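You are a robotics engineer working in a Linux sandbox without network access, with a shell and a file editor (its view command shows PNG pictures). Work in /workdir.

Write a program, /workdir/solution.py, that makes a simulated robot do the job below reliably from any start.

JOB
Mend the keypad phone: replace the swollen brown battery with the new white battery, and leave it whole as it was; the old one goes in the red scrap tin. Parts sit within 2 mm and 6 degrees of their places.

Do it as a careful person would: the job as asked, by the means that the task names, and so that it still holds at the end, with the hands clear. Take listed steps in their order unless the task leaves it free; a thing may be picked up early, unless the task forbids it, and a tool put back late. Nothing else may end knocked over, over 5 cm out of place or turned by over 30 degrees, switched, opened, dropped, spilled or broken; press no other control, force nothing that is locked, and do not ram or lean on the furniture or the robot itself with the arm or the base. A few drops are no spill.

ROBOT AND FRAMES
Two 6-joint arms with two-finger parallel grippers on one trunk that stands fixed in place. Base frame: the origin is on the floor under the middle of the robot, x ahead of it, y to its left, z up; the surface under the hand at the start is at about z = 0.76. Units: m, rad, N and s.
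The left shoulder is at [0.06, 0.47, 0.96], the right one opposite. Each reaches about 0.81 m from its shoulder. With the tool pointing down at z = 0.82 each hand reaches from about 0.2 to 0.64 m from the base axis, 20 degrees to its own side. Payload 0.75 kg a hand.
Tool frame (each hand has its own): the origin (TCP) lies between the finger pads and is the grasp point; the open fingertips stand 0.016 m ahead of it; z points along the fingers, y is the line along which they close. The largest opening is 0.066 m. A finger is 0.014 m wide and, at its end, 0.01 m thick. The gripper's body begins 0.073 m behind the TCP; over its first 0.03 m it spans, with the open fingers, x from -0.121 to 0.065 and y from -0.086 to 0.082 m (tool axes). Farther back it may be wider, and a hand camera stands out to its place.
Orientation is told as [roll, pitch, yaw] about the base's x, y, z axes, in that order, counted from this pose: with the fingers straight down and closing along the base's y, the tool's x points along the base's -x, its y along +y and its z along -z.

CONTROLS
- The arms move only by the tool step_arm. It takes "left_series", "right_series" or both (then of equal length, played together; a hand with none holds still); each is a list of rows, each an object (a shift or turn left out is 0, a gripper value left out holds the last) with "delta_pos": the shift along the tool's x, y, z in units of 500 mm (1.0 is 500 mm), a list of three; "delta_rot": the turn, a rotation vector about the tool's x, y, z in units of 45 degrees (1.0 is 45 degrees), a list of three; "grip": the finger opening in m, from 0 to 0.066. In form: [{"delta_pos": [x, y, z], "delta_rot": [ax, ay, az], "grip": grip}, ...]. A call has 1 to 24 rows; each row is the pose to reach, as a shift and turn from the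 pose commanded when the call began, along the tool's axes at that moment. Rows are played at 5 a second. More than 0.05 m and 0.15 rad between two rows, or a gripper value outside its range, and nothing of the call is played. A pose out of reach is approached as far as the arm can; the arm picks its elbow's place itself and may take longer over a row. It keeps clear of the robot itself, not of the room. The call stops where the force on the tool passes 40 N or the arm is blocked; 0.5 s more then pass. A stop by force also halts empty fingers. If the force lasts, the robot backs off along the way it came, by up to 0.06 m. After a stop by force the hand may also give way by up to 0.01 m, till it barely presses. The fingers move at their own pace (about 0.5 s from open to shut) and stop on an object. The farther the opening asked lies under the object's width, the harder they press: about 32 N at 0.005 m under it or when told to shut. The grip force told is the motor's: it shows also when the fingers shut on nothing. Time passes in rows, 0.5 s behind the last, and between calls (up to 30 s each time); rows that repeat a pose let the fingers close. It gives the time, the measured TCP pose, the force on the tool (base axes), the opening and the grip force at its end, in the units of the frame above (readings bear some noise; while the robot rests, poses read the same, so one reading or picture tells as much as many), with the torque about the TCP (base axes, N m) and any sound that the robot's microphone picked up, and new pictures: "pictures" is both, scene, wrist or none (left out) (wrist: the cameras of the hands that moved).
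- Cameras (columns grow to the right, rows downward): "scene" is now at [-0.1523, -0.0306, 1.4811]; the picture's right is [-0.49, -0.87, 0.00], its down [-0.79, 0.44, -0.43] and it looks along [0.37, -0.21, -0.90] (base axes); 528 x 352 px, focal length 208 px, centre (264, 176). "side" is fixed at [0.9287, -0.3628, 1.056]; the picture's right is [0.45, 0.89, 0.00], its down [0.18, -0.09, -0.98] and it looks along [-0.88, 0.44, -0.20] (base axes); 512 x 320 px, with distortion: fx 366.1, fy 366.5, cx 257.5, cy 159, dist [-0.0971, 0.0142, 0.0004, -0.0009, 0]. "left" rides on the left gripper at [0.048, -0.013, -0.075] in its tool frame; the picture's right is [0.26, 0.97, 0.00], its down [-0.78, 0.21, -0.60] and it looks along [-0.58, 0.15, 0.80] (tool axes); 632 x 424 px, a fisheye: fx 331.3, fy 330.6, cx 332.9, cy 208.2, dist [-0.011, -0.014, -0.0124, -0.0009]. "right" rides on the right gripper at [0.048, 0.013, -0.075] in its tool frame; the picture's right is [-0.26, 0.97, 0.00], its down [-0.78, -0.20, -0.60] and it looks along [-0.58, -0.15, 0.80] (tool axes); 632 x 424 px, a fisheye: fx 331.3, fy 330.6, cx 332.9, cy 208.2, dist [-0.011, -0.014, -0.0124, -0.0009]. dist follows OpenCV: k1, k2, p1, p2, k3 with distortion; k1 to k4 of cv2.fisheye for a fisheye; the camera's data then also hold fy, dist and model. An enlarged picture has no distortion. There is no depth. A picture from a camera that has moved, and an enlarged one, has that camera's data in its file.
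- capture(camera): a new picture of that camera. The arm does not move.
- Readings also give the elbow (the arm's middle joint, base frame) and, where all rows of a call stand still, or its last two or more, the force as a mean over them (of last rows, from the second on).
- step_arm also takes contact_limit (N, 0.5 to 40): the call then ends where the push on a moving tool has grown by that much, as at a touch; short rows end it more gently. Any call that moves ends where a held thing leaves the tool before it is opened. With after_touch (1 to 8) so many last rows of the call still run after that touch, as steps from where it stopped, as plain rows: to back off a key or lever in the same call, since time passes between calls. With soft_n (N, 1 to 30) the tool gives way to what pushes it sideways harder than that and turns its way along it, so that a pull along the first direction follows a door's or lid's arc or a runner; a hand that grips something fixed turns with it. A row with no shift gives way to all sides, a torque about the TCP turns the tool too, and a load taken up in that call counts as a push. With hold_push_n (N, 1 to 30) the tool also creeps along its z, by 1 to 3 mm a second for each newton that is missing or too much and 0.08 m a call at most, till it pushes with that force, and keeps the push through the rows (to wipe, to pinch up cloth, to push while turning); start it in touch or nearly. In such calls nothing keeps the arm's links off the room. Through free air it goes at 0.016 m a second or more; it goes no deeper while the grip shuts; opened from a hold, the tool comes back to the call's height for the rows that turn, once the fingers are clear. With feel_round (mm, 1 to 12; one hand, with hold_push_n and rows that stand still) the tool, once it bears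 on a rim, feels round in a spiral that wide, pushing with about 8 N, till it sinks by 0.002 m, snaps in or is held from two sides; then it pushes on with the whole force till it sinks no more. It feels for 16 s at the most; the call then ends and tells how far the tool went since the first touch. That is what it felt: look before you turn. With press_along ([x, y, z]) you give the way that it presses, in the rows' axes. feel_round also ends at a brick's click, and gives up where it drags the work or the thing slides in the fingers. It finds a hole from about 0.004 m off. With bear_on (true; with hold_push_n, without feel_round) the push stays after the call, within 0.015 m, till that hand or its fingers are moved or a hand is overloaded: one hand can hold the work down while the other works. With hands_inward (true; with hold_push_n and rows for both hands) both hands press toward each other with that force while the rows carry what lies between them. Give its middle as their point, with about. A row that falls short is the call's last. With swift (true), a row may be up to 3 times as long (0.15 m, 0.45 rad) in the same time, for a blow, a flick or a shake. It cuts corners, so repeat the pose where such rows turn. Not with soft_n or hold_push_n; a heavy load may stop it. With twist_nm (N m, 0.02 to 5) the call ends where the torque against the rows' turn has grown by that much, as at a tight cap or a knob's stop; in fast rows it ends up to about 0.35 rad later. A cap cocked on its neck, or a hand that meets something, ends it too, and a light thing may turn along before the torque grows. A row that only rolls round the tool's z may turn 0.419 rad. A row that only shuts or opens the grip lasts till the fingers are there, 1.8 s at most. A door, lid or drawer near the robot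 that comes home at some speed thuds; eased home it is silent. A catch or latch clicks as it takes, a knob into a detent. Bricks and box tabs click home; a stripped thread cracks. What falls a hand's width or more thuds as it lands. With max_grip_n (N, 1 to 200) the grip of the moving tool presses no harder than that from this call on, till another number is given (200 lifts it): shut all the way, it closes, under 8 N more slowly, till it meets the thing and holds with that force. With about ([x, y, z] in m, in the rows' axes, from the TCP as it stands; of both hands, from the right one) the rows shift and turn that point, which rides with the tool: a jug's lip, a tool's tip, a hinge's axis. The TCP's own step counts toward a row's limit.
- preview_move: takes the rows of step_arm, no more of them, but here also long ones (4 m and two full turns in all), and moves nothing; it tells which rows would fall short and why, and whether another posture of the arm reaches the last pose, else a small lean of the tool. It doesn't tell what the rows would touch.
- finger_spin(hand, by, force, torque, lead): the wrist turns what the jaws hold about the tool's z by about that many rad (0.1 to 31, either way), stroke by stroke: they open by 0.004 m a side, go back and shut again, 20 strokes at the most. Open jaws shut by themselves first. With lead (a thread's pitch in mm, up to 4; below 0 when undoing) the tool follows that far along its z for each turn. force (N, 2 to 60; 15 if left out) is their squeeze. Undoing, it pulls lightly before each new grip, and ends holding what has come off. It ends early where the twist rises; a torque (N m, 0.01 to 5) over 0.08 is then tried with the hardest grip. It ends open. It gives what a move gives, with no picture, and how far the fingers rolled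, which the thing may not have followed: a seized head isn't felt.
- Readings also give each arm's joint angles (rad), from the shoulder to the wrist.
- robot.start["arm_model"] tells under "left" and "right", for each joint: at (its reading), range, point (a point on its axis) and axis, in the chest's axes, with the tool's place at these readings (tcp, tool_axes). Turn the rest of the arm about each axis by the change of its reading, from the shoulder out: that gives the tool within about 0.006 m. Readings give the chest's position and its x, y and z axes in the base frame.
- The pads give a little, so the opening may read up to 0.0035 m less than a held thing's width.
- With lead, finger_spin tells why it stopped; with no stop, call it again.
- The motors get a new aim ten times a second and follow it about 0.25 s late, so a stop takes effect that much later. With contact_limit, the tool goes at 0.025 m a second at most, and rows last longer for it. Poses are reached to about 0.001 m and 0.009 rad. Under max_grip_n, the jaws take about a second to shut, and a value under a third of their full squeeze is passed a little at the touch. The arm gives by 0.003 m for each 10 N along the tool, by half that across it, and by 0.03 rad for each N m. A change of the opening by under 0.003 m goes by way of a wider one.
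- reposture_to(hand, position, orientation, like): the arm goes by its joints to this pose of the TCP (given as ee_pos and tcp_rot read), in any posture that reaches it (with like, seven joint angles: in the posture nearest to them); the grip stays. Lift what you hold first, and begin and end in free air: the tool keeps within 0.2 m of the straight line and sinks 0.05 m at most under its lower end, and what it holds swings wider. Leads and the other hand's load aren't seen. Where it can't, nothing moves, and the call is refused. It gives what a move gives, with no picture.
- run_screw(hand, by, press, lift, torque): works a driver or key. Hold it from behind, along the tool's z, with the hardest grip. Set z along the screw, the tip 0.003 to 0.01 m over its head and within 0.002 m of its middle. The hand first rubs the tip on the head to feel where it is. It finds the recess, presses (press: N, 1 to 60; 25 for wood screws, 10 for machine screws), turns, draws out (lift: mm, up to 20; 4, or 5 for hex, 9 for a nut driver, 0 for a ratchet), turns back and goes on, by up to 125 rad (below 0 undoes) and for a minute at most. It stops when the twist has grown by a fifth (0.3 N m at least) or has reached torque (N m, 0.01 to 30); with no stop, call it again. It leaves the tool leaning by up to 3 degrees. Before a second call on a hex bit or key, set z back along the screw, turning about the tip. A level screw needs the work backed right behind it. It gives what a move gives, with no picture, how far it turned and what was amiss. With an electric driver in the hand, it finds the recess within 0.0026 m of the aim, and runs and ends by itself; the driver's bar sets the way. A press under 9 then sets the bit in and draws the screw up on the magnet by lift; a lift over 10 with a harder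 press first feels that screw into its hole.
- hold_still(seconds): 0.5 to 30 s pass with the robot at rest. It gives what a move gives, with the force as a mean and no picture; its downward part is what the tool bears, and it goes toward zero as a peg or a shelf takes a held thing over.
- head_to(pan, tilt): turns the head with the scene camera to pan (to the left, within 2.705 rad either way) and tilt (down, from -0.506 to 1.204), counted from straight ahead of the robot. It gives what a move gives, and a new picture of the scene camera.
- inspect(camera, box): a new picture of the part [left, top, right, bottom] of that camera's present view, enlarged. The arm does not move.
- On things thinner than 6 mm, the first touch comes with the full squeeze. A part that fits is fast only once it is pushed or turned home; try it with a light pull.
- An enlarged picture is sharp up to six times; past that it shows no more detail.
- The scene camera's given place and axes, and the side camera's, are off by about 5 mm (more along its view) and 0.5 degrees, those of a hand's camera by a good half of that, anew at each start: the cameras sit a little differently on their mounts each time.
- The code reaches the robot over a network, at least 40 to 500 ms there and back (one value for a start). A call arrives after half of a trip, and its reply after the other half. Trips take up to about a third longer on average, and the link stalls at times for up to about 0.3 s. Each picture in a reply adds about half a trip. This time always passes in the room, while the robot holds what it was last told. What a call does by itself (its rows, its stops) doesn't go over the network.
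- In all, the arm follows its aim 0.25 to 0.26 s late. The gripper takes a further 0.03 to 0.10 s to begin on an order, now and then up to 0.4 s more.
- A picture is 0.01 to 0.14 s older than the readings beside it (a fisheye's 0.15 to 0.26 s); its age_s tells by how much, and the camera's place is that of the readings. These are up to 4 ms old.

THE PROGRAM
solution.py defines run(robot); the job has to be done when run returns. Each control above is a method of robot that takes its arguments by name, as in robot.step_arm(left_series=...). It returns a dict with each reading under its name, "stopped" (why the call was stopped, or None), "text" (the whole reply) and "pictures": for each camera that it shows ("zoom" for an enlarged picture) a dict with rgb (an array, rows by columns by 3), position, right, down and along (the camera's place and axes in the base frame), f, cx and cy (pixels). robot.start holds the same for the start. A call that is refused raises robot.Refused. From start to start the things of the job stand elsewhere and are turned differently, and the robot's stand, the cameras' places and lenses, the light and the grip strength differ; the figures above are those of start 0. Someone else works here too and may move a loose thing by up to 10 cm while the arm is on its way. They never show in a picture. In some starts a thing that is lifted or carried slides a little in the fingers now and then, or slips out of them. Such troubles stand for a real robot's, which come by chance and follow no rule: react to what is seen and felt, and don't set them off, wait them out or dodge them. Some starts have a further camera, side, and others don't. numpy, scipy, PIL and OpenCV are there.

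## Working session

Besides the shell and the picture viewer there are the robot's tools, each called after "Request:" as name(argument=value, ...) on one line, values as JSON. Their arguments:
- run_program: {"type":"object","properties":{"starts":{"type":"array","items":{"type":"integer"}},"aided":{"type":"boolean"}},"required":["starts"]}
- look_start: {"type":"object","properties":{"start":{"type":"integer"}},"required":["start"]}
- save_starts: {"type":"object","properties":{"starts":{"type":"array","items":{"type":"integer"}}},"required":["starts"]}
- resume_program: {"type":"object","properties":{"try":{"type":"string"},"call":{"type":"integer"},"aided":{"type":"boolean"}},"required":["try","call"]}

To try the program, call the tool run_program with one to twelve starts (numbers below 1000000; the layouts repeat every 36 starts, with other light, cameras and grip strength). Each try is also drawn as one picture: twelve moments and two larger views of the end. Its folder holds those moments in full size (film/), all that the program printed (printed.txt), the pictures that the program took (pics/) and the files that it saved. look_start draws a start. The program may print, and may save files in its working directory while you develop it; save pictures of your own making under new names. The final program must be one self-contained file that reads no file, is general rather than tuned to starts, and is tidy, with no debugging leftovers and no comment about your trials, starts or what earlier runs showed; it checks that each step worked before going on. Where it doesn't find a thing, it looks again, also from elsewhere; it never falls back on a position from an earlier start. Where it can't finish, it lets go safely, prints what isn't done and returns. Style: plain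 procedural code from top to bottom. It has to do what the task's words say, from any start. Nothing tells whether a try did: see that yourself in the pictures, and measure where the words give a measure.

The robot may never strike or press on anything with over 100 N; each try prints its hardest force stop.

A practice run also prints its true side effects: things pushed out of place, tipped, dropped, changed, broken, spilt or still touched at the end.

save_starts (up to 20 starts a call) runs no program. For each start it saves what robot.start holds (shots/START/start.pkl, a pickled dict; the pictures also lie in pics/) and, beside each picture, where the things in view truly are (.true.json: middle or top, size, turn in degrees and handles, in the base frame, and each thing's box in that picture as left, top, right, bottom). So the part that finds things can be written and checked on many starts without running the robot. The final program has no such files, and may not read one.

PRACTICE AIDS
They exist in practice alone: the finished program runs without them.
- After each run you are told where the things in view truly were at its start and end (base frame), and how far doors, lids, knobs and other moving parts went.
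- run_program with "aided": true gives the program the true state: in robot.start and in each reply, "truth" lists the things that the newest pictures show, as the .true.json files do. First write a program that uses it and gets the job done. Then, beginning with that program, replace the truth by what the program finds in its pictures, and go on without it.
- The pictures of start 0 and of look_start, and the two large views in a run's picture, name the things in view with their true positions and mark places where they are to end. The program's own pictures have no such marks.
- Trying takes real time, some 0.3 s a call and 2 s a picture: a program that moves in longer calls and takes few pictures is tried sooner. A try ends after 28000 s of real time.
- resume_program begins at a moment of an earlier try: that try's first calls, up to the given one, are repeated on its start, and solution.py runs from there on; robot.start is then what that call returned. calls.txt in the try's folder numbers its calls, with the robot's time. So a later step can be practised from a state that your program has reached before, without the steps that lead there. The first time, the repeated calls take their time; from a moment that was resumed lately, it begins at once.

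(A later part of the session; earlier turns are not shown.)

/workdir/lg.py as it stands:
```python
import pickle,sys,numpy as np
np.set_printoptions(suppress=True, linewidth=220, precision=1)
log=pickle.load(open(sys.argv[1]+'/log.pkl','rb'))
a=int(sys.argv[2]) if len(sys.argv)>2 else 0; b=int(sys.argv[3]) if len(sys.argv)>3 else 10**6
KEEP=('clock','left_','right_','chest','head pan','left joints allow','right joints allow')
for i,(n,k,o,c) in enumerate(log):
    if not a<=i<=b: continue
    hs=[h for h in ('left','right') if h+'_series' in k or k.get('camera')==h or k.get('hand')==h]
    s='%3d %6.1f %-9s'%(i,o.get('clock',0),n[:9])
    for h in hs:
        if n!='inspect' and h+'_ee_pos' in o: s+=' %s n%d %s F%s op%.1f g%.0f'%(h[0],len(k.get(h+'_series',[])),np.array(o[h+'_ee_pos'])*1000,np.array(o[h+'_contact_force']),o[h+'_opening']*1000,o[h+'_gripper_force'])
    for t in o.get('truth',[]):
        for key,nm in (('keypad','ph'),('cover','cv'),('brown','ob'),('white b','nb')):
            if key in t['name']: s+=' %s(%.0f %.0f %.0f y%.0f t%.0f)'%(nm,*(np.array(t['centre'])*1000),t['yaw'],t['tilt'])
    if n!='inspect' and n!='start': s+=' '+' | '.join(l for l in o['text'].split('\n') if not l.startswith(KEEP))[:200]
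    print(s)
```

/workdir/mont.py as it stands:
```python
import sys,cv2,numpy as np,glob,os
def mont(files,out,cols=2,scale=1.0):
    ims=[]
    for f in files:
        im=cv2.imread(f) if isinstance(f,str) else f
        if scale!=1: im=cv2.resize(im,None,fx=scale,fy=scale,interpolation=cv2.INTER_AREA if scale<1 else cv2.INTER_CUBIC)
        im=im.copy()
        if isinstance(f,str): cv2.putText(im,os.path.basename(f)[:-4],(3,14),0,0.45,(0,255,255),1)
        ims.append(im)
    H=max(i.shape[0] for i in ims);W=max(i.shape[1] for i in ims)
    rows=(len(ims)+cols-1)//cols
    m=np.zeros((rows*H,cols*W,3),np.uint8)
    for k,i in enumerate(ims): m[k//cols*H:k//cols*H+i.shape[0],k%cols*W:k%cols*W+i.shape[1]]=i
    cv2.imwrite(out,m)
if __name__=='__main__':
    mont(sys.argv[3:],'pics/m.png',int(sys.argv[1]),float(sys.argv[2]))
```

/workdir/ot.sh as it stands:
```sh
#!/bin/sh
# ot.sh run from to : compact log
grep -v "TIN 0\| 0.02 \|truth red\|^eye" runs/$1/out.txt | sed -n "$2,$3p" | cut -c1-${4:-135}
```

View /workdir/pics/m.png

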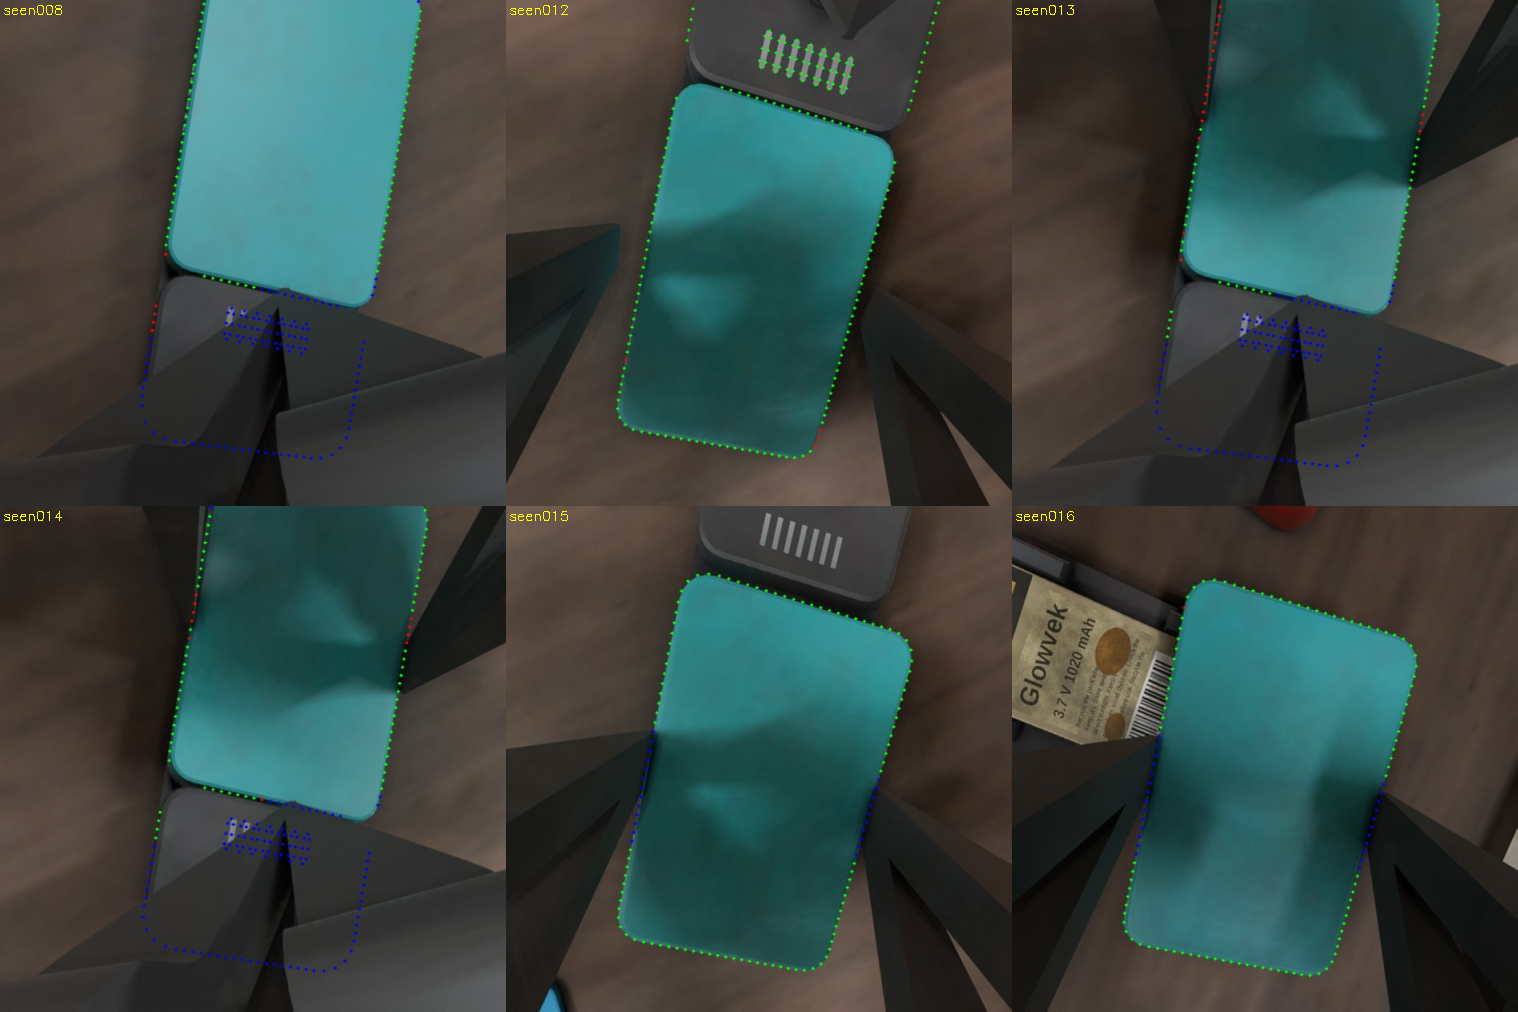

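```bash
cd /workdir && ./ot.sh 033_start3 1 400 150 | grep -n "fit_new" | head -3;  ./ot.sh 033_start3 1 400 150 | awk '/fit_new/{c++} c>=1 && c<=3'
```

```text
85:fit_new_battery call 84
101:fit_new_battery call 93
122:fit_new_battery call 109
fit_new_battery call 84
      truth black keypad phone [0.478, -0.067, 0.768] -36.0 0
      truth new white battery [0.531, 0.109, 0.765] 39.0 8
      truth teal battery cover [0.44, 0.044, 0.764] -11.0 0
      truth swollen brown battery [0.383, -0.13, 0.767] 55.0 0
   spy EMPTY 0.28 0.768 [452.23 -51.73 -33.  ]
   spy WITH_NEW 0.28 0.786 [454.05 -52.72 -33.  ]
   plan new battery direct 0.475 left n-0.60 stop 1.023 right n-0.15
   seen 33 call 88 WITH_NEW 0.69 d [11.08 13.98 -7.3   4.89  2.02 -6.2 ]
   seen 34 call 89 other 0.843 d [-0.67  0.69 -0.56  0.36  0.1  -0.15]
   seen 35 call 89 other 0.558 d [ 1.44 -4.63 -0.56  0.96 -1.01  0.55]
   sits [ 1.44 -4.63 -0.56  0.96 -1.01  0.55] 0.843 0.558
   seen 36 call 91 NEW 0.586 d [-4.18  7.68  2.    5.27 -0.99 -6.05]
   seen 37 call 93 NEW 0.474 d [-3.96  0.16  0.41  0.27 -0.57  0.14]
   seen 38 call 93 NEW 0.44 d [ 1.89 10.09 -5.63 -0.02  0.55 -0.06]
SETBACK the new battery is not where it was
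fit_new_battery call 93
      truth black keypad phone [0.478, -0.067, 0.768] -36.0 0
      truth new white battery [0.531, 0.109, 0.765] 39.0 8
      truth teal battery cover [0.44, 0.044, 0.764] -11.0 0
      truth swollen brown battery [0.383, -0.13, 0.767] 55.0 0
   spy EMPTY 0.28 0.768 [452.23 -51.73 -33.  ]
   spy WITH_NEW 0.28 0.785 [454.05 -52.72 -33.  ]
   plan new battery direct 0.477 left n-0.60 stop 1.015 right n-0.15
   seen 39 call 100 WITH_NEW 0.709 d [11.1  14.85 -7.14  5.06  2.05 -6.14]
   seen 41 call 101 other 0.579 d [ 1.47 -4.66 -0.61  0.84 -1.    0.53]
   sits [ 1.47 -4.66 -0.61  0.84 -1.    0.53] 0.839 0.579
   seen 42 call 103 NEW 0.564 d [-4.29  7.16  2.19  5.31 -0.85 -5.91]
   seen 43 call 105 NEW 0.5 d [ 1.9   0.57 -2.26 -0.01  0.85  0.03]
   seen 44 call 105 NEW 0.4 d [  5.28   3.13   2.62  -0.67 -14.62  -0.64]
   close left 0.028 [-2.71 -3.58  7.43 -0.9  -1.11 -0.36]
   seen 45 call 107 NEW 0.526 d [-1.05 -1.81 -0.84  0.32 -0.21 -0.02]
   seen 46 call 107 NEW 0.436 d [ 1.77  8.15 -4.22 -0.    0.29 -0.35]
   close left 0.014 [ 1.24 -0.    3.86 -0.41  0.35  0.17]
   seen 47 call 109 NEW 0.496 d [-3.46 -0.78 -1.48  0.14 -0.25 -0.04]
   seen 48 call 109 NEW 0.427 d [ 2.34  1.65  4.68 -0.2   4.05 -0.19]
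SETBACK the new battery is not where it was
fit_new_battery call 109
      truth black keypad phone [0.476, -0.066, 0.768] -36.0 0
      truth new white battery [0.531, 0.109, 0.765] 39.0 8
      truth teal battery cover [0.44, 0.044, 0.764] -11.0 0
      truth swollen brown battery [0.383, -0.13, 0.767] 55.0 0
   spy EMPTY 0.28 0.769 [450.96 -49.91 -33.  ]
   spy WITH_NEW 0.28 0.783 [452.78 -50.89 -33.  ]
   plan new battery direct 0.478 left n-0.60 stop 1.064 right n-0.15
   seen 49 call 116 WITH_NEW 0.745 d [11.05 14.46 -7.34  5.14  2.22 -5.97]
   seen 50 call 117 other 0.846 d [ 0.09 -0.15 -0.69  0.08 -0.17 -0.14]
   seen 51 call 117 other 0.537 d [ 1.28 -4.62 -0.59  1.36 -0.7   0.8 ]
   sits [ 1.28 -4.62 -0.59  1.36 -0.7   0.8 ] 0.846 0.537
   seen 52 call 119 NEW 0.586 d [-3.87  6.9   1.02  4.91 -0.74 -6.24]
   seen 53 call 121 NEW 0.489 d [-0.47  0.89 -0.63  0.42 -0.31  0.5 ]
   seen 54 call 121 NEW 0.431 d [-6.26  6.02  1.77  1.21 -5.2   0.78]
SETBACK the new battery is not where it was
```

```bash
cd /workdir && ./ot.sh 033_start12 1 400 200 | awk '/put_phone_back/{c++} c>=1' | head -120
```

```text
put_phone_back call 139
      truth black keypad phone [0.49, -0.04, 0.768] 113.0 0
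      truth new white battery [0.454, -0.124, 0.763] 10.0 0
      truth teal battery cover [0.385, -0.028, 0.764] 87.0 0
      truth swollen brown battery [0.305, -0.147, 0.767] 179.0 0
   spy EMPTY 0.28 0.821 [500.32 -59.53 111.  ]
   plan phone direct 1.433 right n-0.30 stop 1.377 right n-0.45
   seen 51 call 143 EMPTY 0.994 d [ 0.61  3.94  6.24  3.14 -5.6   0.05]
   seen 52 call 145 EMPTY 0.986 d [-2.4  -2.24  0.55 -0.27 -0.08  0.08]
   close right 0.028 [-4.58  2.35 -3.35 -0.18  0.46  0.33]
   seen 53 call 147 EMPTY 0.943 d [ 0.08 -0.86  2.7  -0.02 -0.1  -0.11]
   close right 0.014 [ 2.01  1.24  4.03  0.15 -0.49 -0.08]
   seen 54 call 149 EMPTY 0.9 d [-2.09 -1.08 -0.84  0.22  0.11 -0.42]
   close right 0 [-3.1   1.89  0.04  0.08 -0.04  0.37]
   seen 55 call 151 EMPTY 0.935 d [-0.15 -0.33  0.67 -0.13 -0.06  0.19]
   close right (0.016, 0) [ 1.34  0.7  -0.82 -0.16  0.11 -0.1 ]
   seen 56 call 154 EMPTY 0.762 d [ 0.29 -0.08  0.6  -0.53 -0.12  0.22]
   seen 57 call 154 EMPTY 0.831 d [-0.23 -0.12  0.91 -0.35 -0.1   0.32]
   seen 58 call 156 EMPTY 0.776 d [-0.46 -0.06  0.28  0.38  0.06  0.14]
   seen 59 call 156 EMPTY 0.696 d [-0.02 -0.06  0.13  0.25  0.21  0.08]
   lags [-0.94  0.93  0.54  0.51  5.07]
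put_phone_back call 162
      truth black keypad phone [0.466, -0.174, 0.771] 32.0 7
      truth new white battery [0.454, -0.124, 0.763] 10.0 0
      truth teal battery cover [0.385, -0.028, 0.764] 87.0 0
      truth swollen brown battery [0.305, -0.147, 0.767] 179.0 0
   spy EMPTY 0.28 0.773 [ 453.75 -188.25   27.  ]
fit_new_battery call 167
      truth black keypad phone [0.466, -0.174, 0.771] 32.0 7
      truth new white battery [0.454, -0.124, 0.763] 10.0 0
      truth teal battery cover [0.385, -0.028, 0.764] 87.0 0
      truth swollen brown battery [0.305, -0.147, 0.767] 179.0 0
   spy EMPTY 0.28 0.772 [ 453.75 -188.25   27.  ]
   spy WITH_NEW 0.28 0.716 [ 456.87 -187.78   27.  ]
   spy NEW 0.28 0.853 [ 461.41 -127.61   12.  ]
   plan new battery direct 0.0 right n-0.00 stop 0.509 right n-0.15
   seen 60 call 171 EMPTY 0.819 d [-5.26  3.13  3.36 11.17  1.35 -1.36]
   seen 61 call 173 NEW 0.908 d [-8.98  2.37  1.73  3.27  5.99 -3.68]
   seen 62 call 175 NEW 0.875 d [ 1.78 -0.55  1.39 -0.04 -0.2  -0.01]
   close right 0.028 [-3.61 -1.75 -1.96  0.14  0.07  0.48]
   seen 63 call 177 NEW 0.766 d [ 0.78 -0.6   0.09  0.09 -0.09 -0.13]
   seen 64 call 177 NEW 1.0 d [-0.28 -0.54  0.86  1.53 -2.33  0.39]
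   close right 0.014 [-1.3   0.74  0.14 -1.74  2.12  0.31]
   seen 65 call 179 NEW 1.0 d [ 2.08 -0.86 -0.29  0.26  0.17 -0.02]
   close right 0 [ 2.9   2.4  14.56  0.53 -1.5   0.19]
   seen 66 call 181 NEW 0.258 d [-0.07 -1.33  0.13 -0.17 -0.1   0.06]
   seen 67 call 181 NEW 1.0 d [-1.24 -3.59  1.08 -0.4  -0.3   6.13]
   close right (0.016, 0) [ 3.83  3.31 10.03  0.51  0.32 -6.26]
   seen 68 call 183 NEW 1.0 d [ 0.19 -0.66 -0.62 -0.13 -0.   -0.13]
   close right (0.016, 0) [ 1.48  0.83  9.49  0.38 -0.69  0.17]
   seen 69 call 185 NEW 1.0 d [-0.14  0.97  0.05 -0.02  0.    0.11]
   close right (0.016, 0) [ 3.78  2.9   8.94  0.51 -0.78 -0.03]
   seen 70 call 187 NEW 1.0 d [ 0.25  0.08  0.24 -0.   -0.06 -0.1 ]
   close right (0.016, 0) [ 2.93  1.43  8.58  0.51 -1.03  0.21]
SETBACK the fingers do not get down to the new battery
fit_new_battery call 187
      truth black keypad phone [0.475, -0.178, 0.768] 33.0 0
      truth new white battery [0.455, -0.127, 0.763] 17.0 0
      truth teal battery cover [0.385, -0.028, 0.764] 87.0 0
      truth swollen brown battery [0.305, -0.147, 0.767] 179.0 0
   spy EMPTY 0.28 0.793 [ 460.68 -191.28   30.  ]
   spy WITH_NEW 0.28 0.752 [ 462.97 -191.12   30.  ]
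   spy NEW 0.28 0.875 [ 461.34 -131.79   15.  ]
   plan new battery direct 0.0 right n-0.00 stop 0.482 right n-0.30
   seen 71 call 194 EMPTY 0.945 d [-3.66  0.5   1.46  4.87  1.43 -2.09]
   seen 72 call 196 NEW 0.993 d [-8.13  1.77  2.37  4.63  2.62 -6.09]
   seen 73 call 198 NEW 0.993 d [ 2.09 -0.39  1.3   0.12 -0.26 -0.12]
   close right 0.028 [ -5.01  -2.79 -18.45  -1.15   1.09   0.59]
   seen 74 call 200 NEW 0.985 d [ 0.06 -0.04 -0.08  0.03 -0.06  0.05]
   close right 0.014 [-2.44 -2.18 -4.19 -0.38  0.6  -0.26]
   seen 75 call 202 NEW 1.0 d [-0.08 -0.03 -0.44 -0.08  0.32  0.01]
   close right 0 [ 1.76 -1.01  8.98  0.2  -0.84 -0.26]
   seen 76 call 204 NEW 1.0 d [ 0.33 -0.23  0.25  0.03  0.09  0.  ]
   close right (0.016, 0) [ 1.94 -0.69  8.6   0.27 -0.68 -0.24]
   seen 77 call 206 NEW 1.0 d [-0.04  0.29  0.36  0.05 -0.04  0.02]
   close right (0.016, 0) [ 2.95  0.32  8.24 -0.06 -0.57 -0.08]
   close right (0.016, 0) [ 4.6   1.81  8.03  0.22 -0.99 -0.36]
   call 209 step_arm stops so far: 1, the hardest at 45 N | stopped in row 8 (right hand): the force on the tool passed its limit at 45 N (the readings are from after the stop); the commanded pose is 
SETBACK the right arm stopped short: stopped in row 8 (right hand): the force on the tool passed its limit at 45 N (the readings are from after the stop); the commanded pose is now the measured one
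fit_new_battery call 209
   call 210 step_arm stops so far: 1, the hardest at 45 N
   call 211 step_arm stops so far: 1, the hardest at 45 N
   call 212 reposture_to stops so far: 1, the hardest at 45 N
      truth black keypad phone [0.461, -0.195, 0.768] 35.0 0
      truth new white battery [0.452, -0.134, 0.763] 29.0 0
      truth teal battery cover [0.385, -0.028, 0.764] 87.0 0
      truth swollen brown battery [0.305, -0.147, 0.767] 179.0 0
   spy EMPTY 0.28 0.806 [ 447.07 -209.56   33.  ]
   spy WITH_NEW 0.28 0.763 [ 448.89 -208.56   33.  ]
   spy NEW 0.28 0.912 [ 458.94 -138.02   30.  ]
   plan new battery direct 0.0 right n-0.00 stop 0.499 right n-0.15
   call 215 step_arm stops so far: 1, the hardest at 45 N
   seen 79 call 216 EMPTY 0.87 d [-2.86 -2.22 -0.15  4.62  1.28 -1.82]
   call 217 step_arm stops so far: 1, the hardest at 45 N
   seen 80 call 218 NEW 0.592 d [ -6.4  -24.34  -7.34   3.87  -7.84  -3.88]
   call 219 step_arm stops so far: 1, the hardest at 45 N
   seen 81 call 220 NEW 0.31 d [ 4.18 -2.06  2.38  0.27 -0.   -1.19]
   seen 82 call 220 NEW 0.463 d [  8.81 -13.81  -4.63   2.09  -0.79  -0.65]
SETBACK the new battery is not where it was
fit_new_battery call 220
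   call 221 step_arm stops so far: 1, the hardest at 45 N
   call 222 step_arm stops so far: 1, the hardest at 45 N
   call 223 reposture_to stops so far: 1, the hardest at 45 N
      truth black keypad phone [0.476, -0.168, 0.768] 30.0 0
      truth new white battery [0.462, -0.099, 0.763] 31.0 0
      truth teal battery cover [0.385, -0.028, 0.764] 87.0 0
      truth swollen brown battery [0.305, -0.147, 0.767] 179.0 0
   spy EMPTY 0.28 0.81 [ 461.11 -180.61   27.  ]
   spy WITH_NEW 0.28 0.768 [ 462.89 -179.7    27.  ]
   spy NEW 0.28 0.925 [ 469.12 -103.28   30.  ]
   plan new battery direct 0.022 right n-0.15 stop 0.637 right n-0.15
   call 226 step_arm stops so far: 1, the hardest at 45 N
   seen 83 call 227 EMPTY 0.857 d [-4.36 -4.11 -0.71  4.58  2.05 -2.83]
   call 228 step_arm stops so far: 1, the hardest at 45 N
   seen 84 call 229 NEW 0.958 d [-6.46 -0.62  1.05  5.33  1.43 -3.33]
   call 230 step_arm stops so far: 1, the hardest at 45 N
   seen 85 call 231 NEW 0.983 d [ 2.05  0.3   1.98 -0.08 -0.21  0.01]
   close right 0.028 [ -5.47 -10.22 -22.45  -1.46   1.24   0.21]
   call 232 step_arm stops so far: 1, the hardest at 45 N
   seen 86 call 233 NEW 1.0 d [-1.02 -0.4  -1.06 -0.11  0.26 -0.04]
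```

```bash
cd /workdir && ./ot.sh 033_start12 1 400 150 | grep "truth\|call [0-9]*$\|plan\|SETB\|left the\|worker" | head -70; python3 mont.py 4 0.6 runs/033_start3/seen03[0-9].jpg runs/033_start3/seen04[23].jpg
```

```text
open_phone call 0
      truth black keypad phone [0.471, -0.179, 0.768] 26.0 0
      truth new white battery [0.436, -0.1, 0.763] 52.0 0
      truth teal battery cover [0.454, -0.187, 0.772] 26.0 0
   plan opening 100
   plan shift 1.415 [410. -30.  69.]
open_phone call 27
      truth black keypad phone [0.409, 0.002, 0.768] 74.0 0
      truth new white battery [0.436, -0.1, 0.763] 52.0 0
      truth teal battery cover [0.403, -0.016, 0.772] 74.0 0
   plan opening 0.373
   worker right F+0.45 holder [-14.13  34.11 -43.48] spot [515. -60.  30.]
open_phone call 72
      truth black keypad phone [0.489, -0.04, 0.768] 114.0 0
      truth new white battery [0.454, -0.124, 0.763] 10.0 0
      truth teal battery cover [0.512, -0.048, 0.776] 35.0 6
      truth swollen brown battery [0.498, -0.058, 0.77] 114.0 0
open_phone call 104
      truth black keypad phone [0.491, -0.04, 0.768] 114.0 0
      truth new white battery [0.454, -0.124, 0.763] 10.0 0
      truth teal battery cover [0.385, -0.028, 0.764] 87.0 0
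      truth swollen brown battery [0.499, -0.058, 0.77] 114.0 0
scrap_old_battery call 109
      truth black keypad phone [0.491, -0.04, 0.768] 114.0 0
      truth new white battery [0.454, -0.124, 0.763] 10.0 0
      truth teal battery cover [0.385, -0.028, 0.764] 87.0 0
      truth swollen brown battery [0.499, -0.058, 0.77] 114.0 0
   plan old battery direct 1.014 right n-0.45 stop 1.906 right n-0.45
scrap_old_battery call 133
      truth black keypad phone [0.49, -0.04, 0.768] 113.0 0
      truth new white battery [0.454, -0.124, 0.763] 10.0 0
      truth teal battery cover [0.385, -0.028, 0.764] 87.0 0
      truth swollen brown battery [0.305, -0.147, 0.767] 179.0 0
put_phone_back call 139
      truth black keypad phone [0.49, -0.04, 0.768] 113.0 0
      truth new white battery [0.454, -0.124, 0.763] 10.0 0
      truth teal battery cover [0.385, -0.028, 0.764] 87.0 0
      truth swollen brown battery [0.305, -0.147, 0.767] 179.0 0
   plan phone direct 1.433 right n-0.30 stop 1.377 right n-0.45
put_phone_back call 162
      truth black keypad phone [0.466, -0.174, 0.771] 32.0 7
      truth new white battery [0.454, -0.124, 0.763] 10.0 0
      truth teal battery cover [0.385, -0.028, 0.764] 87.0 0
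      truth swollen brown battery [0.305, -0.147, 0.767] 179.0 0
fit_new_battery call 167
      truth black keypad phone [0.466, -0.174, 0.771] 32.0 7
      truth new white battery [0.454, -0.124, 0.763] 10.0 0
      truth teal battery cover [0.385, -0.028, 0.764] 87.0 0
      truth swollen brown battery [0.305, -0.147, 0.767] 179.0 0
   plan new battery direct 0.0 right n-0.00 stop 0.509 right n-0.15
SETBACK the fingers do not get down to the new battery
fit_new_battery call 187
      truth black keypad phone [0.475, -0.178, 0.768] 33.0 0
      truth new white battery [0.455, -0.127, 0.763] 17.0 0
      truth teal battery cover [0.385, -0.028, 0.764] 87.0 0
      truth swollen brown battery [0.305, -0.147, 0.767] 179.0 0
   plan new battery direct 0.0 right n-0.00 stop 0.482 right n-0.30
SETBACK the right arm stopped short: stopped in row 8 (right hand): the force on the tool passed its limit at 45 N (the readings are from after the st
fit_new_battery call 209
      truth black keypad phone [0.461, -0.195, 0.768] 35.0 0
      truth new white battery [0.452, -0.134, 0.763] 29.0 0
      truth teal battery cover [0.385, -0.028, 0.764] 87.0 0
      truth swollen brown battery [0.305, -0.147, 0.767] 179.0 0
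   plan new battery direct 0.0 right n-0.00 stop 0.499 right n-0.15
SETBACK the new battery is not where it was
fit_new_battery call 220
      truth black keypad phone [0.476, -0.168, 0.768] 30.0 0
      truth new white battery [0.462, -0.099, 0.763] 31.0 0
      truth teal battery cover [0.385, -0.028, 0.764] 87.0 0
      truth swollen brown battery [0.305, -0.147, 0.767] 179.0 0
```

View /workdir/pics/m.png

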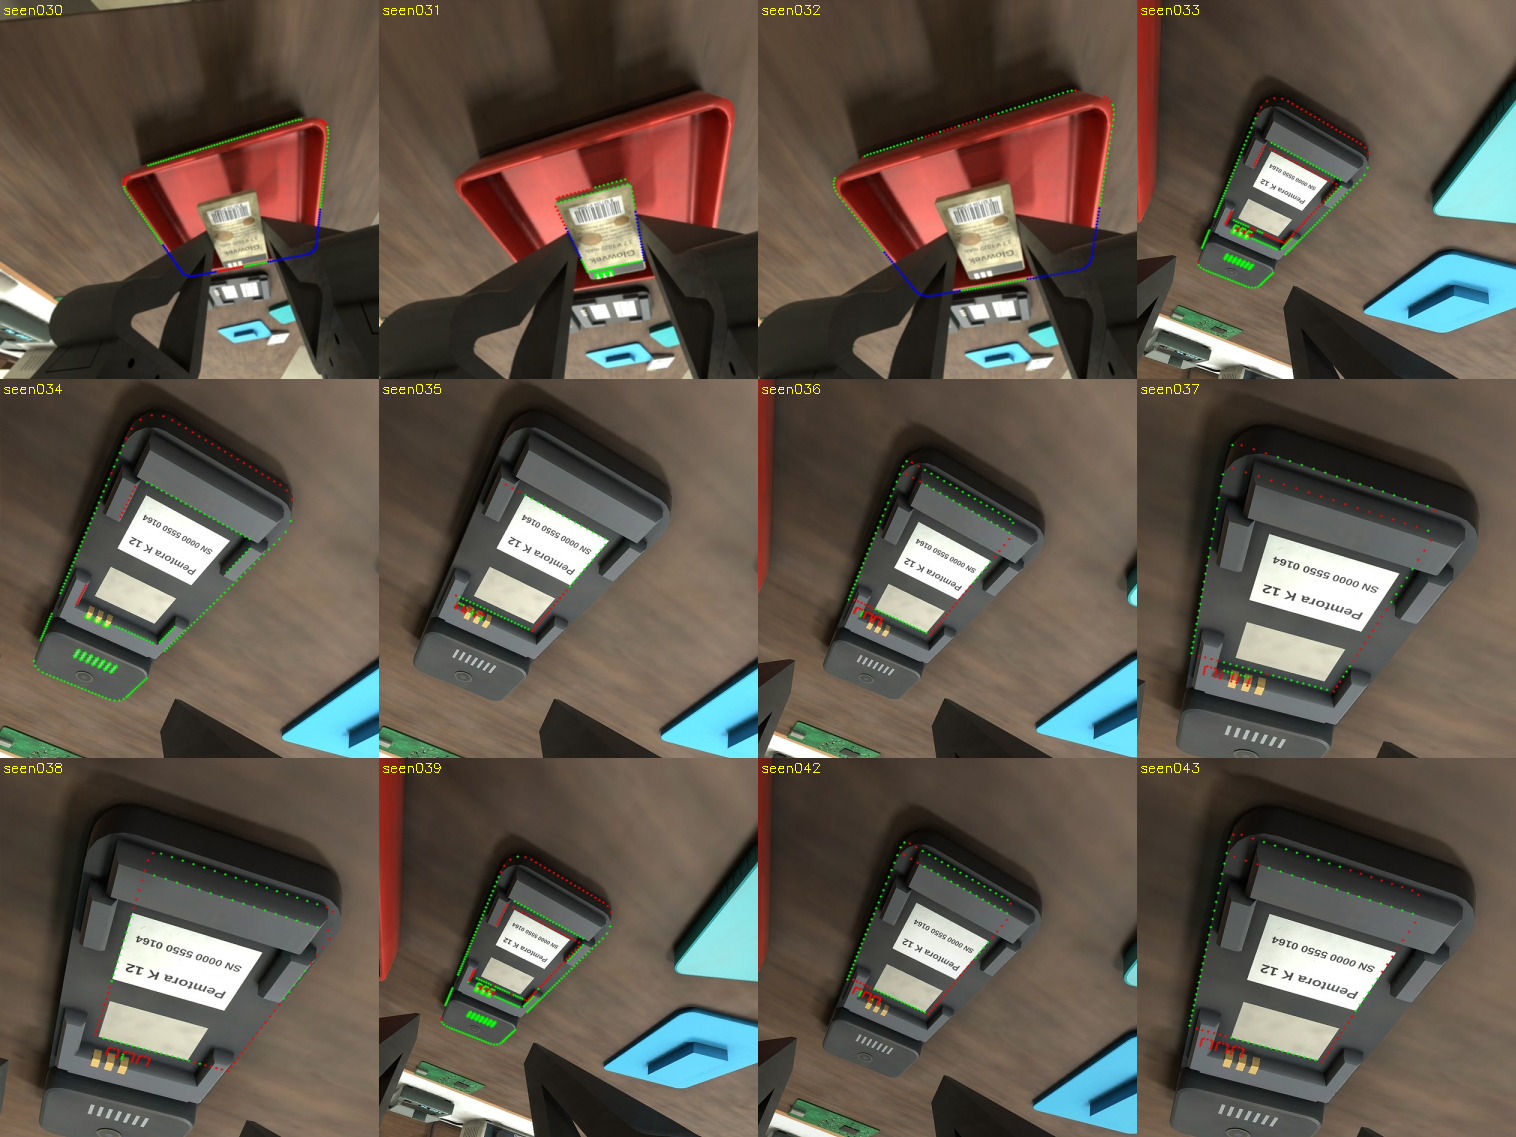

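```bash
cd /workdir && cat o1.py p1.py rs.py; ls runs | tail -32 | tr '\n' ' '; ls runs/*/views.pkl | wc -l; ./ot.sh 033_start4 1 400 150 | awk '/close_phone/{c++} c>=1' | head -90
```

```text
exec(open('p1.py').read().split("if __name__")[0])
import glob
load(0)
def records(f,names=None):
    for i,s in enumerate(pickle.load(open(f'runs/{f}/seen.pkl','rb'))):
        if names and s['name'] not in names: continue
        p=unpack(s['pic']); p=coloured(p); h,w=p['rgb'].shape[:2]
        p['free']=np.unpackbits(s['free'])[:h*w].reshape(h,w).astype(np.float32)
        yield i,p,s
def scene(f,call):
    L=pickle.load(open(f'runs/{f}/log.pkl','rb'))
    for i in range(call,len(L)):
        if L[i][1].get('camera')=='scene':
            v=coloured(unpack(L[i][2]['pictures']['zoom'])); return dict(v,place=camera_pose(v),free=unhidden(v,[]))
NOOUT=1
exec(''.join(open(f).read() for f in('a_arm.py','a_things.py','a_see.py','a_find.py','a_plan.py','dev.py')))
import json,time,sys
class Rb: pass
START=pickle.load(open('runs/021_start0/log.pkl','rb'))[0][2]
def load(s):
    rb=Rb(); rb.start=START; set_up(rb)
    rb.truth={}
    for c in('scene','left','right'):
        rb.truth.update({t['name']:t for t in json.load(open(f'shots/{s}/pics/000_{c}.true.json'))['things']})
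    PLACES['tin']=true_frame(rb,'red scrap tin',0.788)
    return rb,true_frame(rb,'teal battery cover',0.776),true_frame(rb,'new white battery',0.7653)
def hd(hold):
    R=hold[:3,:3]@DOWN; f=R[1,1]<0; return '%s%+.2f'%('F' if f else 'n',np.arcsin(-R[2,0]))
if __name__=='__main__':
  for s in range(36):
    rb,P,N=load(s); t0=time.time(); b=plan_opening(P)
    if b[0]>=UNFIT: o='NONE'
    else:
        c,w,hold,h,T=b; z=-T[:3,2]
        A=np.vstack([arm_balls(w,raised(P@hold,e),0.06) for e in(0,.025,HOVER)])
        o='%.2f %-5s %s q2 %.2f | az %4.0f lean %2.0f q2 %.2f clr %2.0f'%(c,w['name'],hd(hold),joints_for(w,P@hold)[2],np.degrees(np.arctan2(z[1],z[0])),np.degrees(np.arccos(z[2])),joints_for(h,P@T)[2],1000*clearance(A,arm_balls(h,P@T,0)))
    W=ways_to_hold(NEW,P@BAY); d=[(c+hold_strain(h,NEW,N@hold),h['name'],hd(hold)) for c,h,hold in W]
    tins=[PLACES['tin']@level([x,0,-0.018],y) for x in(-.015,0,.015) for y in np.radians(np.arange(0,360,30))]
    e=[(c+0.5*min(hold_strain(h,NEW,G@hold) for G in tins),h['name'],hd(hold)) for c,h,hold in W[:8]]
    print('%2d'%s,o,'|| bay %.2f %s %s'%(W[0][0],W[0][1]['name'][0],hd(W[0][2])),'| new %.2f %.1s %s'%min(d),'| tin %.2f %.1s %s'%min(e),'%.1fs'%(time.time()-t0))

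def restore(robot,folder,call):
    """state as it was after `call` in that run"""
    old=pickle.load(open('/workdir/runs/%s/log.pkl'%folder,'rb'))
    rec=Rec(robot); rec.start=old[0][2]; set_up(rec)
    things={t['name']:t for t in (NEW,OLD,COVER,WHOLE)}
    for h,v in old[call+1][3].items(): HANDS[h].update(v,load=things.get(v['load']))
    note(robot.start)
    S=[s for s in pickle.load(open('/workdir/runs/%s/seen.pkl'%folder,'rb'))]
    for c,P in pickle.load(open('/workdir/runs/%s/views.pkl'%folder,'rb')):
        if c<=call+8: PLACES.update(P)
    return rec,old,S
def tru(robot,*names): return ' '.join('%s %s y%.0f t%.0f'%(n[:6],np.array(t['centre'])*1000,t['yaw'],t['tilt']) for n in names for k,t in robot.truth.items() if n in k and 'centre' in t)
017_start2 018_start2 018_start40 018_start7 019_start2 020_start2 021_start0 021_start1 021_start3 022_start11 023_start18 024_start18 025_start18 026_start18 027_start18 028_start18 029_start18 030_start18 031_start0 031_start1 031_start18 031_start5 032_start0 032_start1 032_start18 032_start5 033_start12 033_start13 033_start2 033_start3 033_start4 033_start6 18
close_phone call 181
      truth black keypad phone [0.432, -0.033, 0.768] 4.0 0
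      truth new white battery [0.412, -0.034, 0.77] 3.0 0
      truth teal battery cover [0.315, 0.048, 0.764] -103.0 0
      truth swollen brown battery [0.395, -0.136, 0.767] -97.0 0
   spy WITH_NEW 0.28 0.877 [403.85 -31.99   3.  ]
   spy WHOLE 0.28 0.868 [304.71  48.84  75.  ]
   spy COVER 0.28 0.936 [ 308.82   49.07 -102.  ]
   plan cover direct 0.614 left n-0.45 stop 0.539 left n-0.15
   seen 78 call 188 WITH_NEW 0.874 d [15.14 -6.99  4.13  1.73 -4.8   0.31]
   seen 79 call 191 COVER 1.0 d [-1.53 -1.67 -9.66  0.69  3.94 -5.04]
   seen 80 call 193 COVER 1.0 d [ 0.83  0.96 -0.02  0.1  -0.21  0.06]
   close left 0.028 [-0.07  0.18 -1.3   0.26  0.19 -0.26]
   seen 81 call 195 COVER 0.96 d [ 1.63 -0.04  1.2   0.03 -0.28 -0.04]
   close left 0.014 [ 2.49  0.43 -0.16 -0.09 -0.06  0.07]
   seen 82 call 197 COVER 0.919 d [ 1.39 -0.98 -0.62 -0.07 -0.16 -0.2 ]
   close left 0 [ 2.86  2.69 -0.01  0.11 -0.3   0.64]
   seen 83 call 199 COVER 0.958 d [-0.27  0.15  0.21 -0.07 -0.    0.07]
   close left (0.016, 0) [ 0.68  0.61 -1.02  0.11  0.12 -0.05]
   seen 84 call 202 COVER 0.949 d [ 0.71  0.17  1.08  0.04 -0.23 -0.03]
   seen 85 call 205 COVER 0.479 d [-0.34 -1.17 -3.86 -2.3   2.23 -1.41]
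   seen 86 call 205 COVER 0.912 d [ 0.74  0.05 -6.75 -0.08  4.55  0.09]
   seen 87 call 207 COVER 0.96 d [-0.46 -0.15  0.28  0.01  0.03  0.01]
   seen 88 call 207 WITH_NEW 0.206 d [ 0.08  1.31 -0.86  0.    0.12 -0.05]
   seen 89 call 207 WITH_NEW 0.833 d [ 8.   -0.22 -3.63  0.73  9.11  0.6 ]
   close left (0.026000000000000002, 0.012) [-10.05  -1.06   4.47  -0.28  -9.51  -0.74]
   seen 90 call 209 COVER 0.941 d [ 0.38  0.12 -0.17  0.14 -0.97 -0.09]
   seen 91 call 209 WITH_NEW 0.545 d [-2.05 -0.27 -0.84 -0.29 -0.03  0.42]
   seen 92 call 209 WITH_NEW 0.368 d [-23.18   2.84  -6.9   -1.13  -7.99  -0.68]
   close left (0.026000000000000002, 0.012) [ 2.81 -1.87  6.31  0.08 -1.14 -0.29]
   seen 93 call 211 COVER 0.495 d [-2.09  0.35  2.11 -0.63 -4.59 -0.69]
   seen 94 call 211 COVER 0.951 d [-0.3   0.03  0.9   0.06 -8.25  0.03]
   seen 95 call 211 WITH_NEW 0.615 d [-1.35 -0.24  0.55  0.12  0.05 -0.17]
   seen 96 call 211 WITH_NEW 0.773 d [6.02 5.07 2.28 3.07 0.44 1.72]
   close left (0.026000000000000002, 0.012) [-7.34 -7.12  3.76 -2.82 -8.97 -2.06]
   seen 97 call 213 COVER 0.447 d [-2.59  0.71  3.77 -2.27 -3.58 -1.07]
   seen 98 call 213 COVER 0.933 d [ -0.7    0.09   1.47  -0.94 -11.84  -0.14]
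   seen 99 call 213 WITH_NEW 0.4 d [ 2.35 -1.44  1.93 -0.38 -0.55 -0.61]
   seen 100 call 213 WITH_NEW 0.844 d [  9.14   2.73 -10.71  -3.28  -8.44  -2.99]
   close left (0.026000000000000002, 0.012) [-16.4    6.41   5.97   2.81  -3.26   2.2 ]
   seen 101 call 215 COVER 0.933 d [-0.23  0.09  1.11 -1.54 -3.5   0.16]
   seen 103 call 215 WITH_NEW 0.911 d [-19.29  -8.81   7.62   1.03  -0.93   1.64]
   close left (0.026000000000000002, 0.012) [13.47 17.91 -4.04 -2.   -2.63 -2.1 ]
   seen 104 call 217 COVER 0.923 d [ 0.1   0.03 -0.1  -0.08 -1.41 -0.27]
   seen 105 call 217 WITH_NEW 0.797 d [ 2.31 -1.19  1.8   0.14 -0.22  0.05]
   seen 106 call 217 WITH_NEW 0.792 d [ 2.41 -1.26  1.64  0.3  -0.31  0.13]
   close left (0.026000000000000002, 0.012) [-16.02  21.44  -5.93   0.75  -0.48  -0.4 ]
   seen 107 call 219 COVER 0.874 d [-0.07 -0.01  0.14 -0.16 -0.79 -0.01]
   seen 108 call 219 WITH_NEW 0.789 d [ 0.32 -0.77  1.04 -0.   -0.11  0.06]
   close left (0.026000000000000002, 0.012) [-15.62  23.72  -5.66   0.32  -0.29  -0.26]
   seen 110 call 221 COVER 0.913 d [-0.06  0.06  0.14 -0.33 -0.85  0.03]
   seen 111 call 221 WITH_NEW 0.824 d [-1.11  0.82 -1.82  0.12  0.04 -0.24]
   close left (0.026000000000000002, 0.012) [-14.16  26.84  -6.28   0.36  -0.39   0.01]
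   seen 112 call 223 COVER 0.894 d [-0.02 -0.31  0.3   0.71 -0.02  0.09]
   seen 113 call 223 WITH_NEW 0.845 d [ 0.33 -0.2   0.11 -0.08 -0.05  0.11]
   close left (0.026000000000000002, 0.012) [-17.65  25.91  -5.82   1.24   0.36  -0.15]
   seen 114 call 225 COVER 0.942 d [ 0.    0.2  -0.16 -0.56 -0.82 -0.15]
   seen 115 call 225 WITH_NEW 0.864 d [ 1.14  1.26 -0.05  0.03  0.11  0.06]
   close left (0.026000000000000002, 0.012) [-14.19  21.47   0.14  -0.95  -1.16  -0.42]
   seen 116 call 227 COVER 0.843 d [-0.04 -0.16  0.22  0.57 -0.4   0.19]
   seen 118 call 227 WITH_NEW 0.781 d [-1.49 -0.56 -0.73  0.    0.1  -0.2 ]
   close left (0.026000000000000002, 0.012) [-17.48  27.15  -6.28   1.11   0.04   0.11]
   seen 119 call 229 COVER 0.942 d [-0.01  0.24 -0.06 -1.04 -0.45 -0.22]
   seen 120 call 229 WITH_NEW 0.826 d [1.04 0.4  0.07 0.03 0.1  0.13]
   close left (0.026000000000000002, 0.012) [-15.64  25.4   -2.71  -1.04  -0.68  -0.26]
SETBACK the cover does not go into its place
close_phone call 229
   seen 121 call 231 COVER 0.981 d [ 0.05 -0.22 -0.08  1.13  0.1   0.15]
   lags [-5.43 -1.88  1.41]
      truth black keypad phone [0.436, -0.037, 0.768] 4.0 0
      truth new white battery [0.417, -0.039, 0.77] 4.0 0
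      truth teal battery cover [0.285, -0.042, 0.764] -33.0 0
      truth swollen brown battery [0.395, -0.136, 0.767] -97.0 0
   spy WITH_NEW 0.28 0.87 [407.81 -35.94   3.  ]
   spy WHOLE 0.28 0.846 [274.9  -38.09 -33.  ]
   spy COVER 0.28 0.927 [280.05 -39.21 147.  ]
   plan cover direct 0.146 right n-0.15 stop 0.534 left n-0.15
   seen 122 call 242 WITH_NEW 0.862 d [ 9.6  -1.22  0.6   0.23  0.74 -3.88]
   seen 123 call 244 COVER 0.976 d [ 4.95  3.15  1.06  0.    0.61 -4.25]
   seen 124 call 246 COVER 0.984 d [-0.36 -0.46 -0.43 -0.06 -0.22  0.05]
   close right 0.028 [-0.27 -1.73 -0.21  0.08  0.07 -0.19]
   seen 125 call 248 COVER 0.984 d [-0.2   0.34 -0.11 -0.05  0.09 -0.07]
   close right 0.014 [-0.85 -1.4  -0.29 -0.15  0.18 -0.  ]
   seen 126 call 250 COVER 0.976 d [ 0.44  0.39  0.4   0.06 -0.1  -0.1 ]
   seen 127 call 253 COVER 1.0 d [ 0.03 -0.01  0.9   0.06 -0.23  0.01]
   seen 128 call 255 COVER 0.98 d [-0.   -0.01 -0.12  0.12  0.37 -0.12]
   seen 129 call 257 COVER 0.979 d [-0.16  0.04  0.25  0.17 -0.27  0.09]
   close right (0.026000000000000002, 0.012) [-2.6  -1.36  0.    0.1  -0.35  0.05]
   seen 131 call 259 COVER 0.948 d [ 0.08 -0.02 -0.06 -0.18 -0.01 -0.04]
   seen 132 call 259 WITH_NEW 0.966 d [-0.51  0.18  0.31 -0.07  0.1  -0.3 ]
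```

```bash
cd /workdir && python3 lg.py runs/033_start4 198 232 | cut -c1-220; python3 mont.py 4 0.6 runs/033_start4/seen08[4-9].jpg runs/033_start4/seen09[0-7].jpg runs/033_start4/seen10[38].jpg
```

```text
198  464.5 step_arm  l n10 [308.7  52.  770.5] F[-1.2  0.3 -0.7] op60.0 g0 ph(432 -33 768 y-86 t0) nb(412 -34 770 y-87 t0) cv(315 48 764 y167 t0) ob(395 -136 767 y173 t0) 
199    0.0 inspect   ph(432 -33 768 y-86 t0) nb(412 -34 770 y-87 t0) cv(315 48 764 y167 t0) ob(395 -136 767 y173 t0)
200  466.9 step_arm  l n3 [309.   51.8 770.8] F[-0.9  0.6 -0.9] op49.5 g17 ph(432 -33 768 y-86 t0) nb(412 -34 770 y-87 t0) cv(316 48 764 y167 t0) ob(395 -136 767 y173 t0) 
201  469.7 step_arm  l n10 [309.6  51.3 790.6] F[ 3.2 -2.5 -0.2] op49.5 g16 ph(432 -33 768 y-86 t0) nb(412 -34 770 y-87 t0) cv(316 46 787 y166 t0) ob(395 -136 767 y173 t0) 
202    0.0 inspect   ph(432 -33 768 y-86 t0) nb(412 -34 770 y-87 t0) cv(316 46 787 y166 t0) ob(395 -136 767 y173 t0)
203  475.9 step_arm  l n24 [400.6 -35.7 814.6] F[-4.7 12.   0.3] op49.5 g17 ph(432 -33 768 y-86 t0) nb(412 -34 770 y-87 t0) cv(406 -27 793 y-97 t7) ob(395 -136 767 y173 t0) 
204  477.8 step_arm  l n5 [410.  -41.7 816.6] F[-1.3  2.6 -0.3] op49.5 g16 ph(432 -33 768 y-86 t0) nb(412 -34 770 y-87 t0) cv(417 -33 792 y-86 t5) ob(395 -136 767 y173 t0) 
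205    0.0 inspect   ph(432 -33 768 y-86 t0) nb(412 -34 770 y-87 t0) cv(417 -33 792 y-86 t5) ob(395 -136 767 y173 t0)
206  482.3 step_arm  l n9 [408.  -42.3 809. ] F[-2.   7.6 -0.3] op49.5 g17 ph(432 -33 768 y-86 t0) nb(412 -34 770 y-87 t0) cv(416 -31 784 y-86 t0) ob(395 -136 767 y173 t0) 
207    0.0 inspect   ph(432 -33 768 y-86 t0) nb(412 -34 770 y-87 t0) cv(416 -31 784 y-86 t0) ob(395 -136 767 y173 t0)
208  487.8 step_arm  l n13 [418.7 -43.7 812.9] F[-6.2 12.1 -0.4] op49.5 g17 ph(432 -33 768 y-86 t0) nb(412 -34 770 y-87 t0) cv(425 -36 788 y-86 t8) ob(395 -136 767 y173 t0) 
209    0.0 inspect   ph(432 -33 768 y-86 t0) nb(412 -34 770 y-87 t0) cv(425 -36 788 y-86 t8) ob(395 -136 767 y173 t0)
210  493.2 step_arm  l n9 [415.4 -44.1 810.2] F[ 0.3 -2.2  1.3] op49.5 g16 ph(432 -33 768 y-86 t0) nb(412 -34 770 y-87 t0) cv(421 -37 788 y-85 t1) ob(395 -136 767 y173 t0) 
211    0.0 inspect   ph(432 -33 768 y-86 t0) nb(412 -34 770 y-87 t0) cv(421 -37 788 y-85 t1) ob(395 -136 767 y173 t0)
212  499.4 step_arm  l n12 [417.5 -25.2 800.9] F[ 4.6 -9.7 -0.8] op49.5 g16 ph(432 -33 768 y-86 t0) nb(412 -34 770 y-87 t0) cv(418 -20 780 y-85 t3) ob(395 -136 767 y173 t0) 
213    0.0 inspect   ph(432 -33 768 y-86 t0) nb(412 -34 770 y-87 t0) cv(418 -20 779 y-85 t3) ob(395 -136 767 y173 t0)
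214  505.5 step_arm  l n11 [428.8 -23.3 795.4] F[ 3.5 -5.3  5.9] op49.3 g17 ph(435 -36 768 y-86 t0) nb(415 -37 770 y-86 t2) cv(429 -20 778 y-87 t3) ob(395 -136 767 y173 t0) 
215    0.0 inspect   ph(435 -36 768 y-86 t0) nb(415 -37 770 y-86 t2) cv(429 -20 778 y-87 t3) ob(395 -136 767 y173 t0)
216  511.4 step_arm  l n12 [402.6 -21.6 796.6] F[-7.2 12.2  0.7] op49.3 g16 ph(436 -37 768 y-86 t0) nb(417 -39 770 y-86 t0) cv(401 -18 778 y-86 t1) ob(395 -136 767 y173 t0) 
217    0.0 inspect   ph(436 -37 768 y-86 t0) nb(417 -39 770 y-86 t0) cv(401 -18 778 y-86 t1) ob(395 -136 767 y173 t0)
218  518.1 step_arm  l n13 [402.9 -20.4 797.3] F[ 1.2 -4.1  0.8] op49.3 g16 ph(436 -37 768 y-86 t0) nb(417 -39 770 y-86 t0) cv(401 -15 778 y-86 t1) ob(395 -136 767 y173 t0) 
219    0.0 inspect   ph(436 -37 768 y-86 t0) nb(417 -39 770 y-86 t0) cv(402 -16 778 y-86 t1) ob(395 -136 767 y173 t0)
220  523.9 step_arm  l n13 [403.4 -17.2 794.5] F[-3.3  2.9 -0.5] op49.3 g16 ph(436 -37 768 y-86 t0) nb(417 -39 770 y-86 t0) cv(402 -13 777 y-86 t1) ob(395 -136 767 y173 t0) 
221    0.0 inspect   ph(436 -37 768 y-86 t0) nb(417 -39 770 y-86 t0) cv(402 -13 777 y-86 t1) ob(395 -136 767 y173 t0)
222  528.4 step_arm  l n14 [400.6 -17.7 793.8] F[-1.   3.3 -1.5] op49.3 g16 ph(436 -37 768 y-86 t0) nb(417 -39 770 y-86 t0) cv(399 -13 778 y-86 t1) ob(395 -136 767 y173 t0) 
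223    0.0 inspect   ph(436 -37 768 y-86 t0) nb(417 -39 770 y-86 t0) cv(399 -13 778 y-86 t1) ob(395 -136 767 y173 t0)
224  532.8 step_arm  l n14 [404.1 -21.7 800.5] F[-4.4  7.5 -0.7] op49.3 g17 ph(436 -37 768 y-86 t0) nb(417 -39 770 y-86 t0) cv(403 -17 784 y-86 t1) ob(395 -136 767 y173 t0) 
225    0.0 inspect   ph(436 -37 768 y-86 t0) nb(417 -39 770 y-86 t0) cv(404 -19 788 y-86 t1) ob(395 -136 767 y173 t0)
226  536.7 step_arm  l n12 [400.6 -16.3 794.1] F[ 1.9 -3.   1. ] op49.3 g16 ph(436 -37 768 y-86 t0) nb(417 -39 770 y-86 t0) cv(399 -12 777 y-86 t1) ob(395 -136 767 y173 t0) 
227    0.0 inspect   ph(436 -37 768 y-86 t0) nb(417 -39 770 y-86 t0) cv(399 -12 777 y-86 t1) ob(395 -136 767 y173 t0)
228  542.7 step_arm  l n14 [402.9 -17.8 797.5] F[-1.2  2.7 -0.4] op49.3 g16 ph(436 -37 768 y-86 t0) nb(417 -39 770 y-86 t0) cv(401 -14 781 y-86 t0) ob(395 -136 767 y173 t0) 
229    0.0 inspect   ph(436 -37 768 y-86 t0) nb(417 -39 770 y-86 t0) cv(401 -14 781 y-86 t0) ob(395 -136 767 y173 t0)
230  546.4 step_arm  l n11 [284.9 -42.1 813.7] F[-0.9 -0.8 -1.1] op49.3 g17 ph(436 -37 768 y-86 t0) nb(417 -39 770 y-86 t0) cv(282 -41 798 y-124 t5) ob(395 -136 767 y173 t0) 
231    0.0 inspect   ph(436 -37 768 y-86 t0) nb(417 -39 770 y-86 t0) cv(282 -41 798 y-124 t5) ob(395 -136 767 y173 t0)
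232  549.1 step_arm  l n7 [285.8 -41.8 783.7] F[ 2.7 -9.  -0.4] op49.3 g17 ph(436 -37 768 y-86 t0) nb(417 -39 770 y-86 t0) cv(284 -40 770 y-124 t5) ob(395 -136 767 y173 t0) 
```

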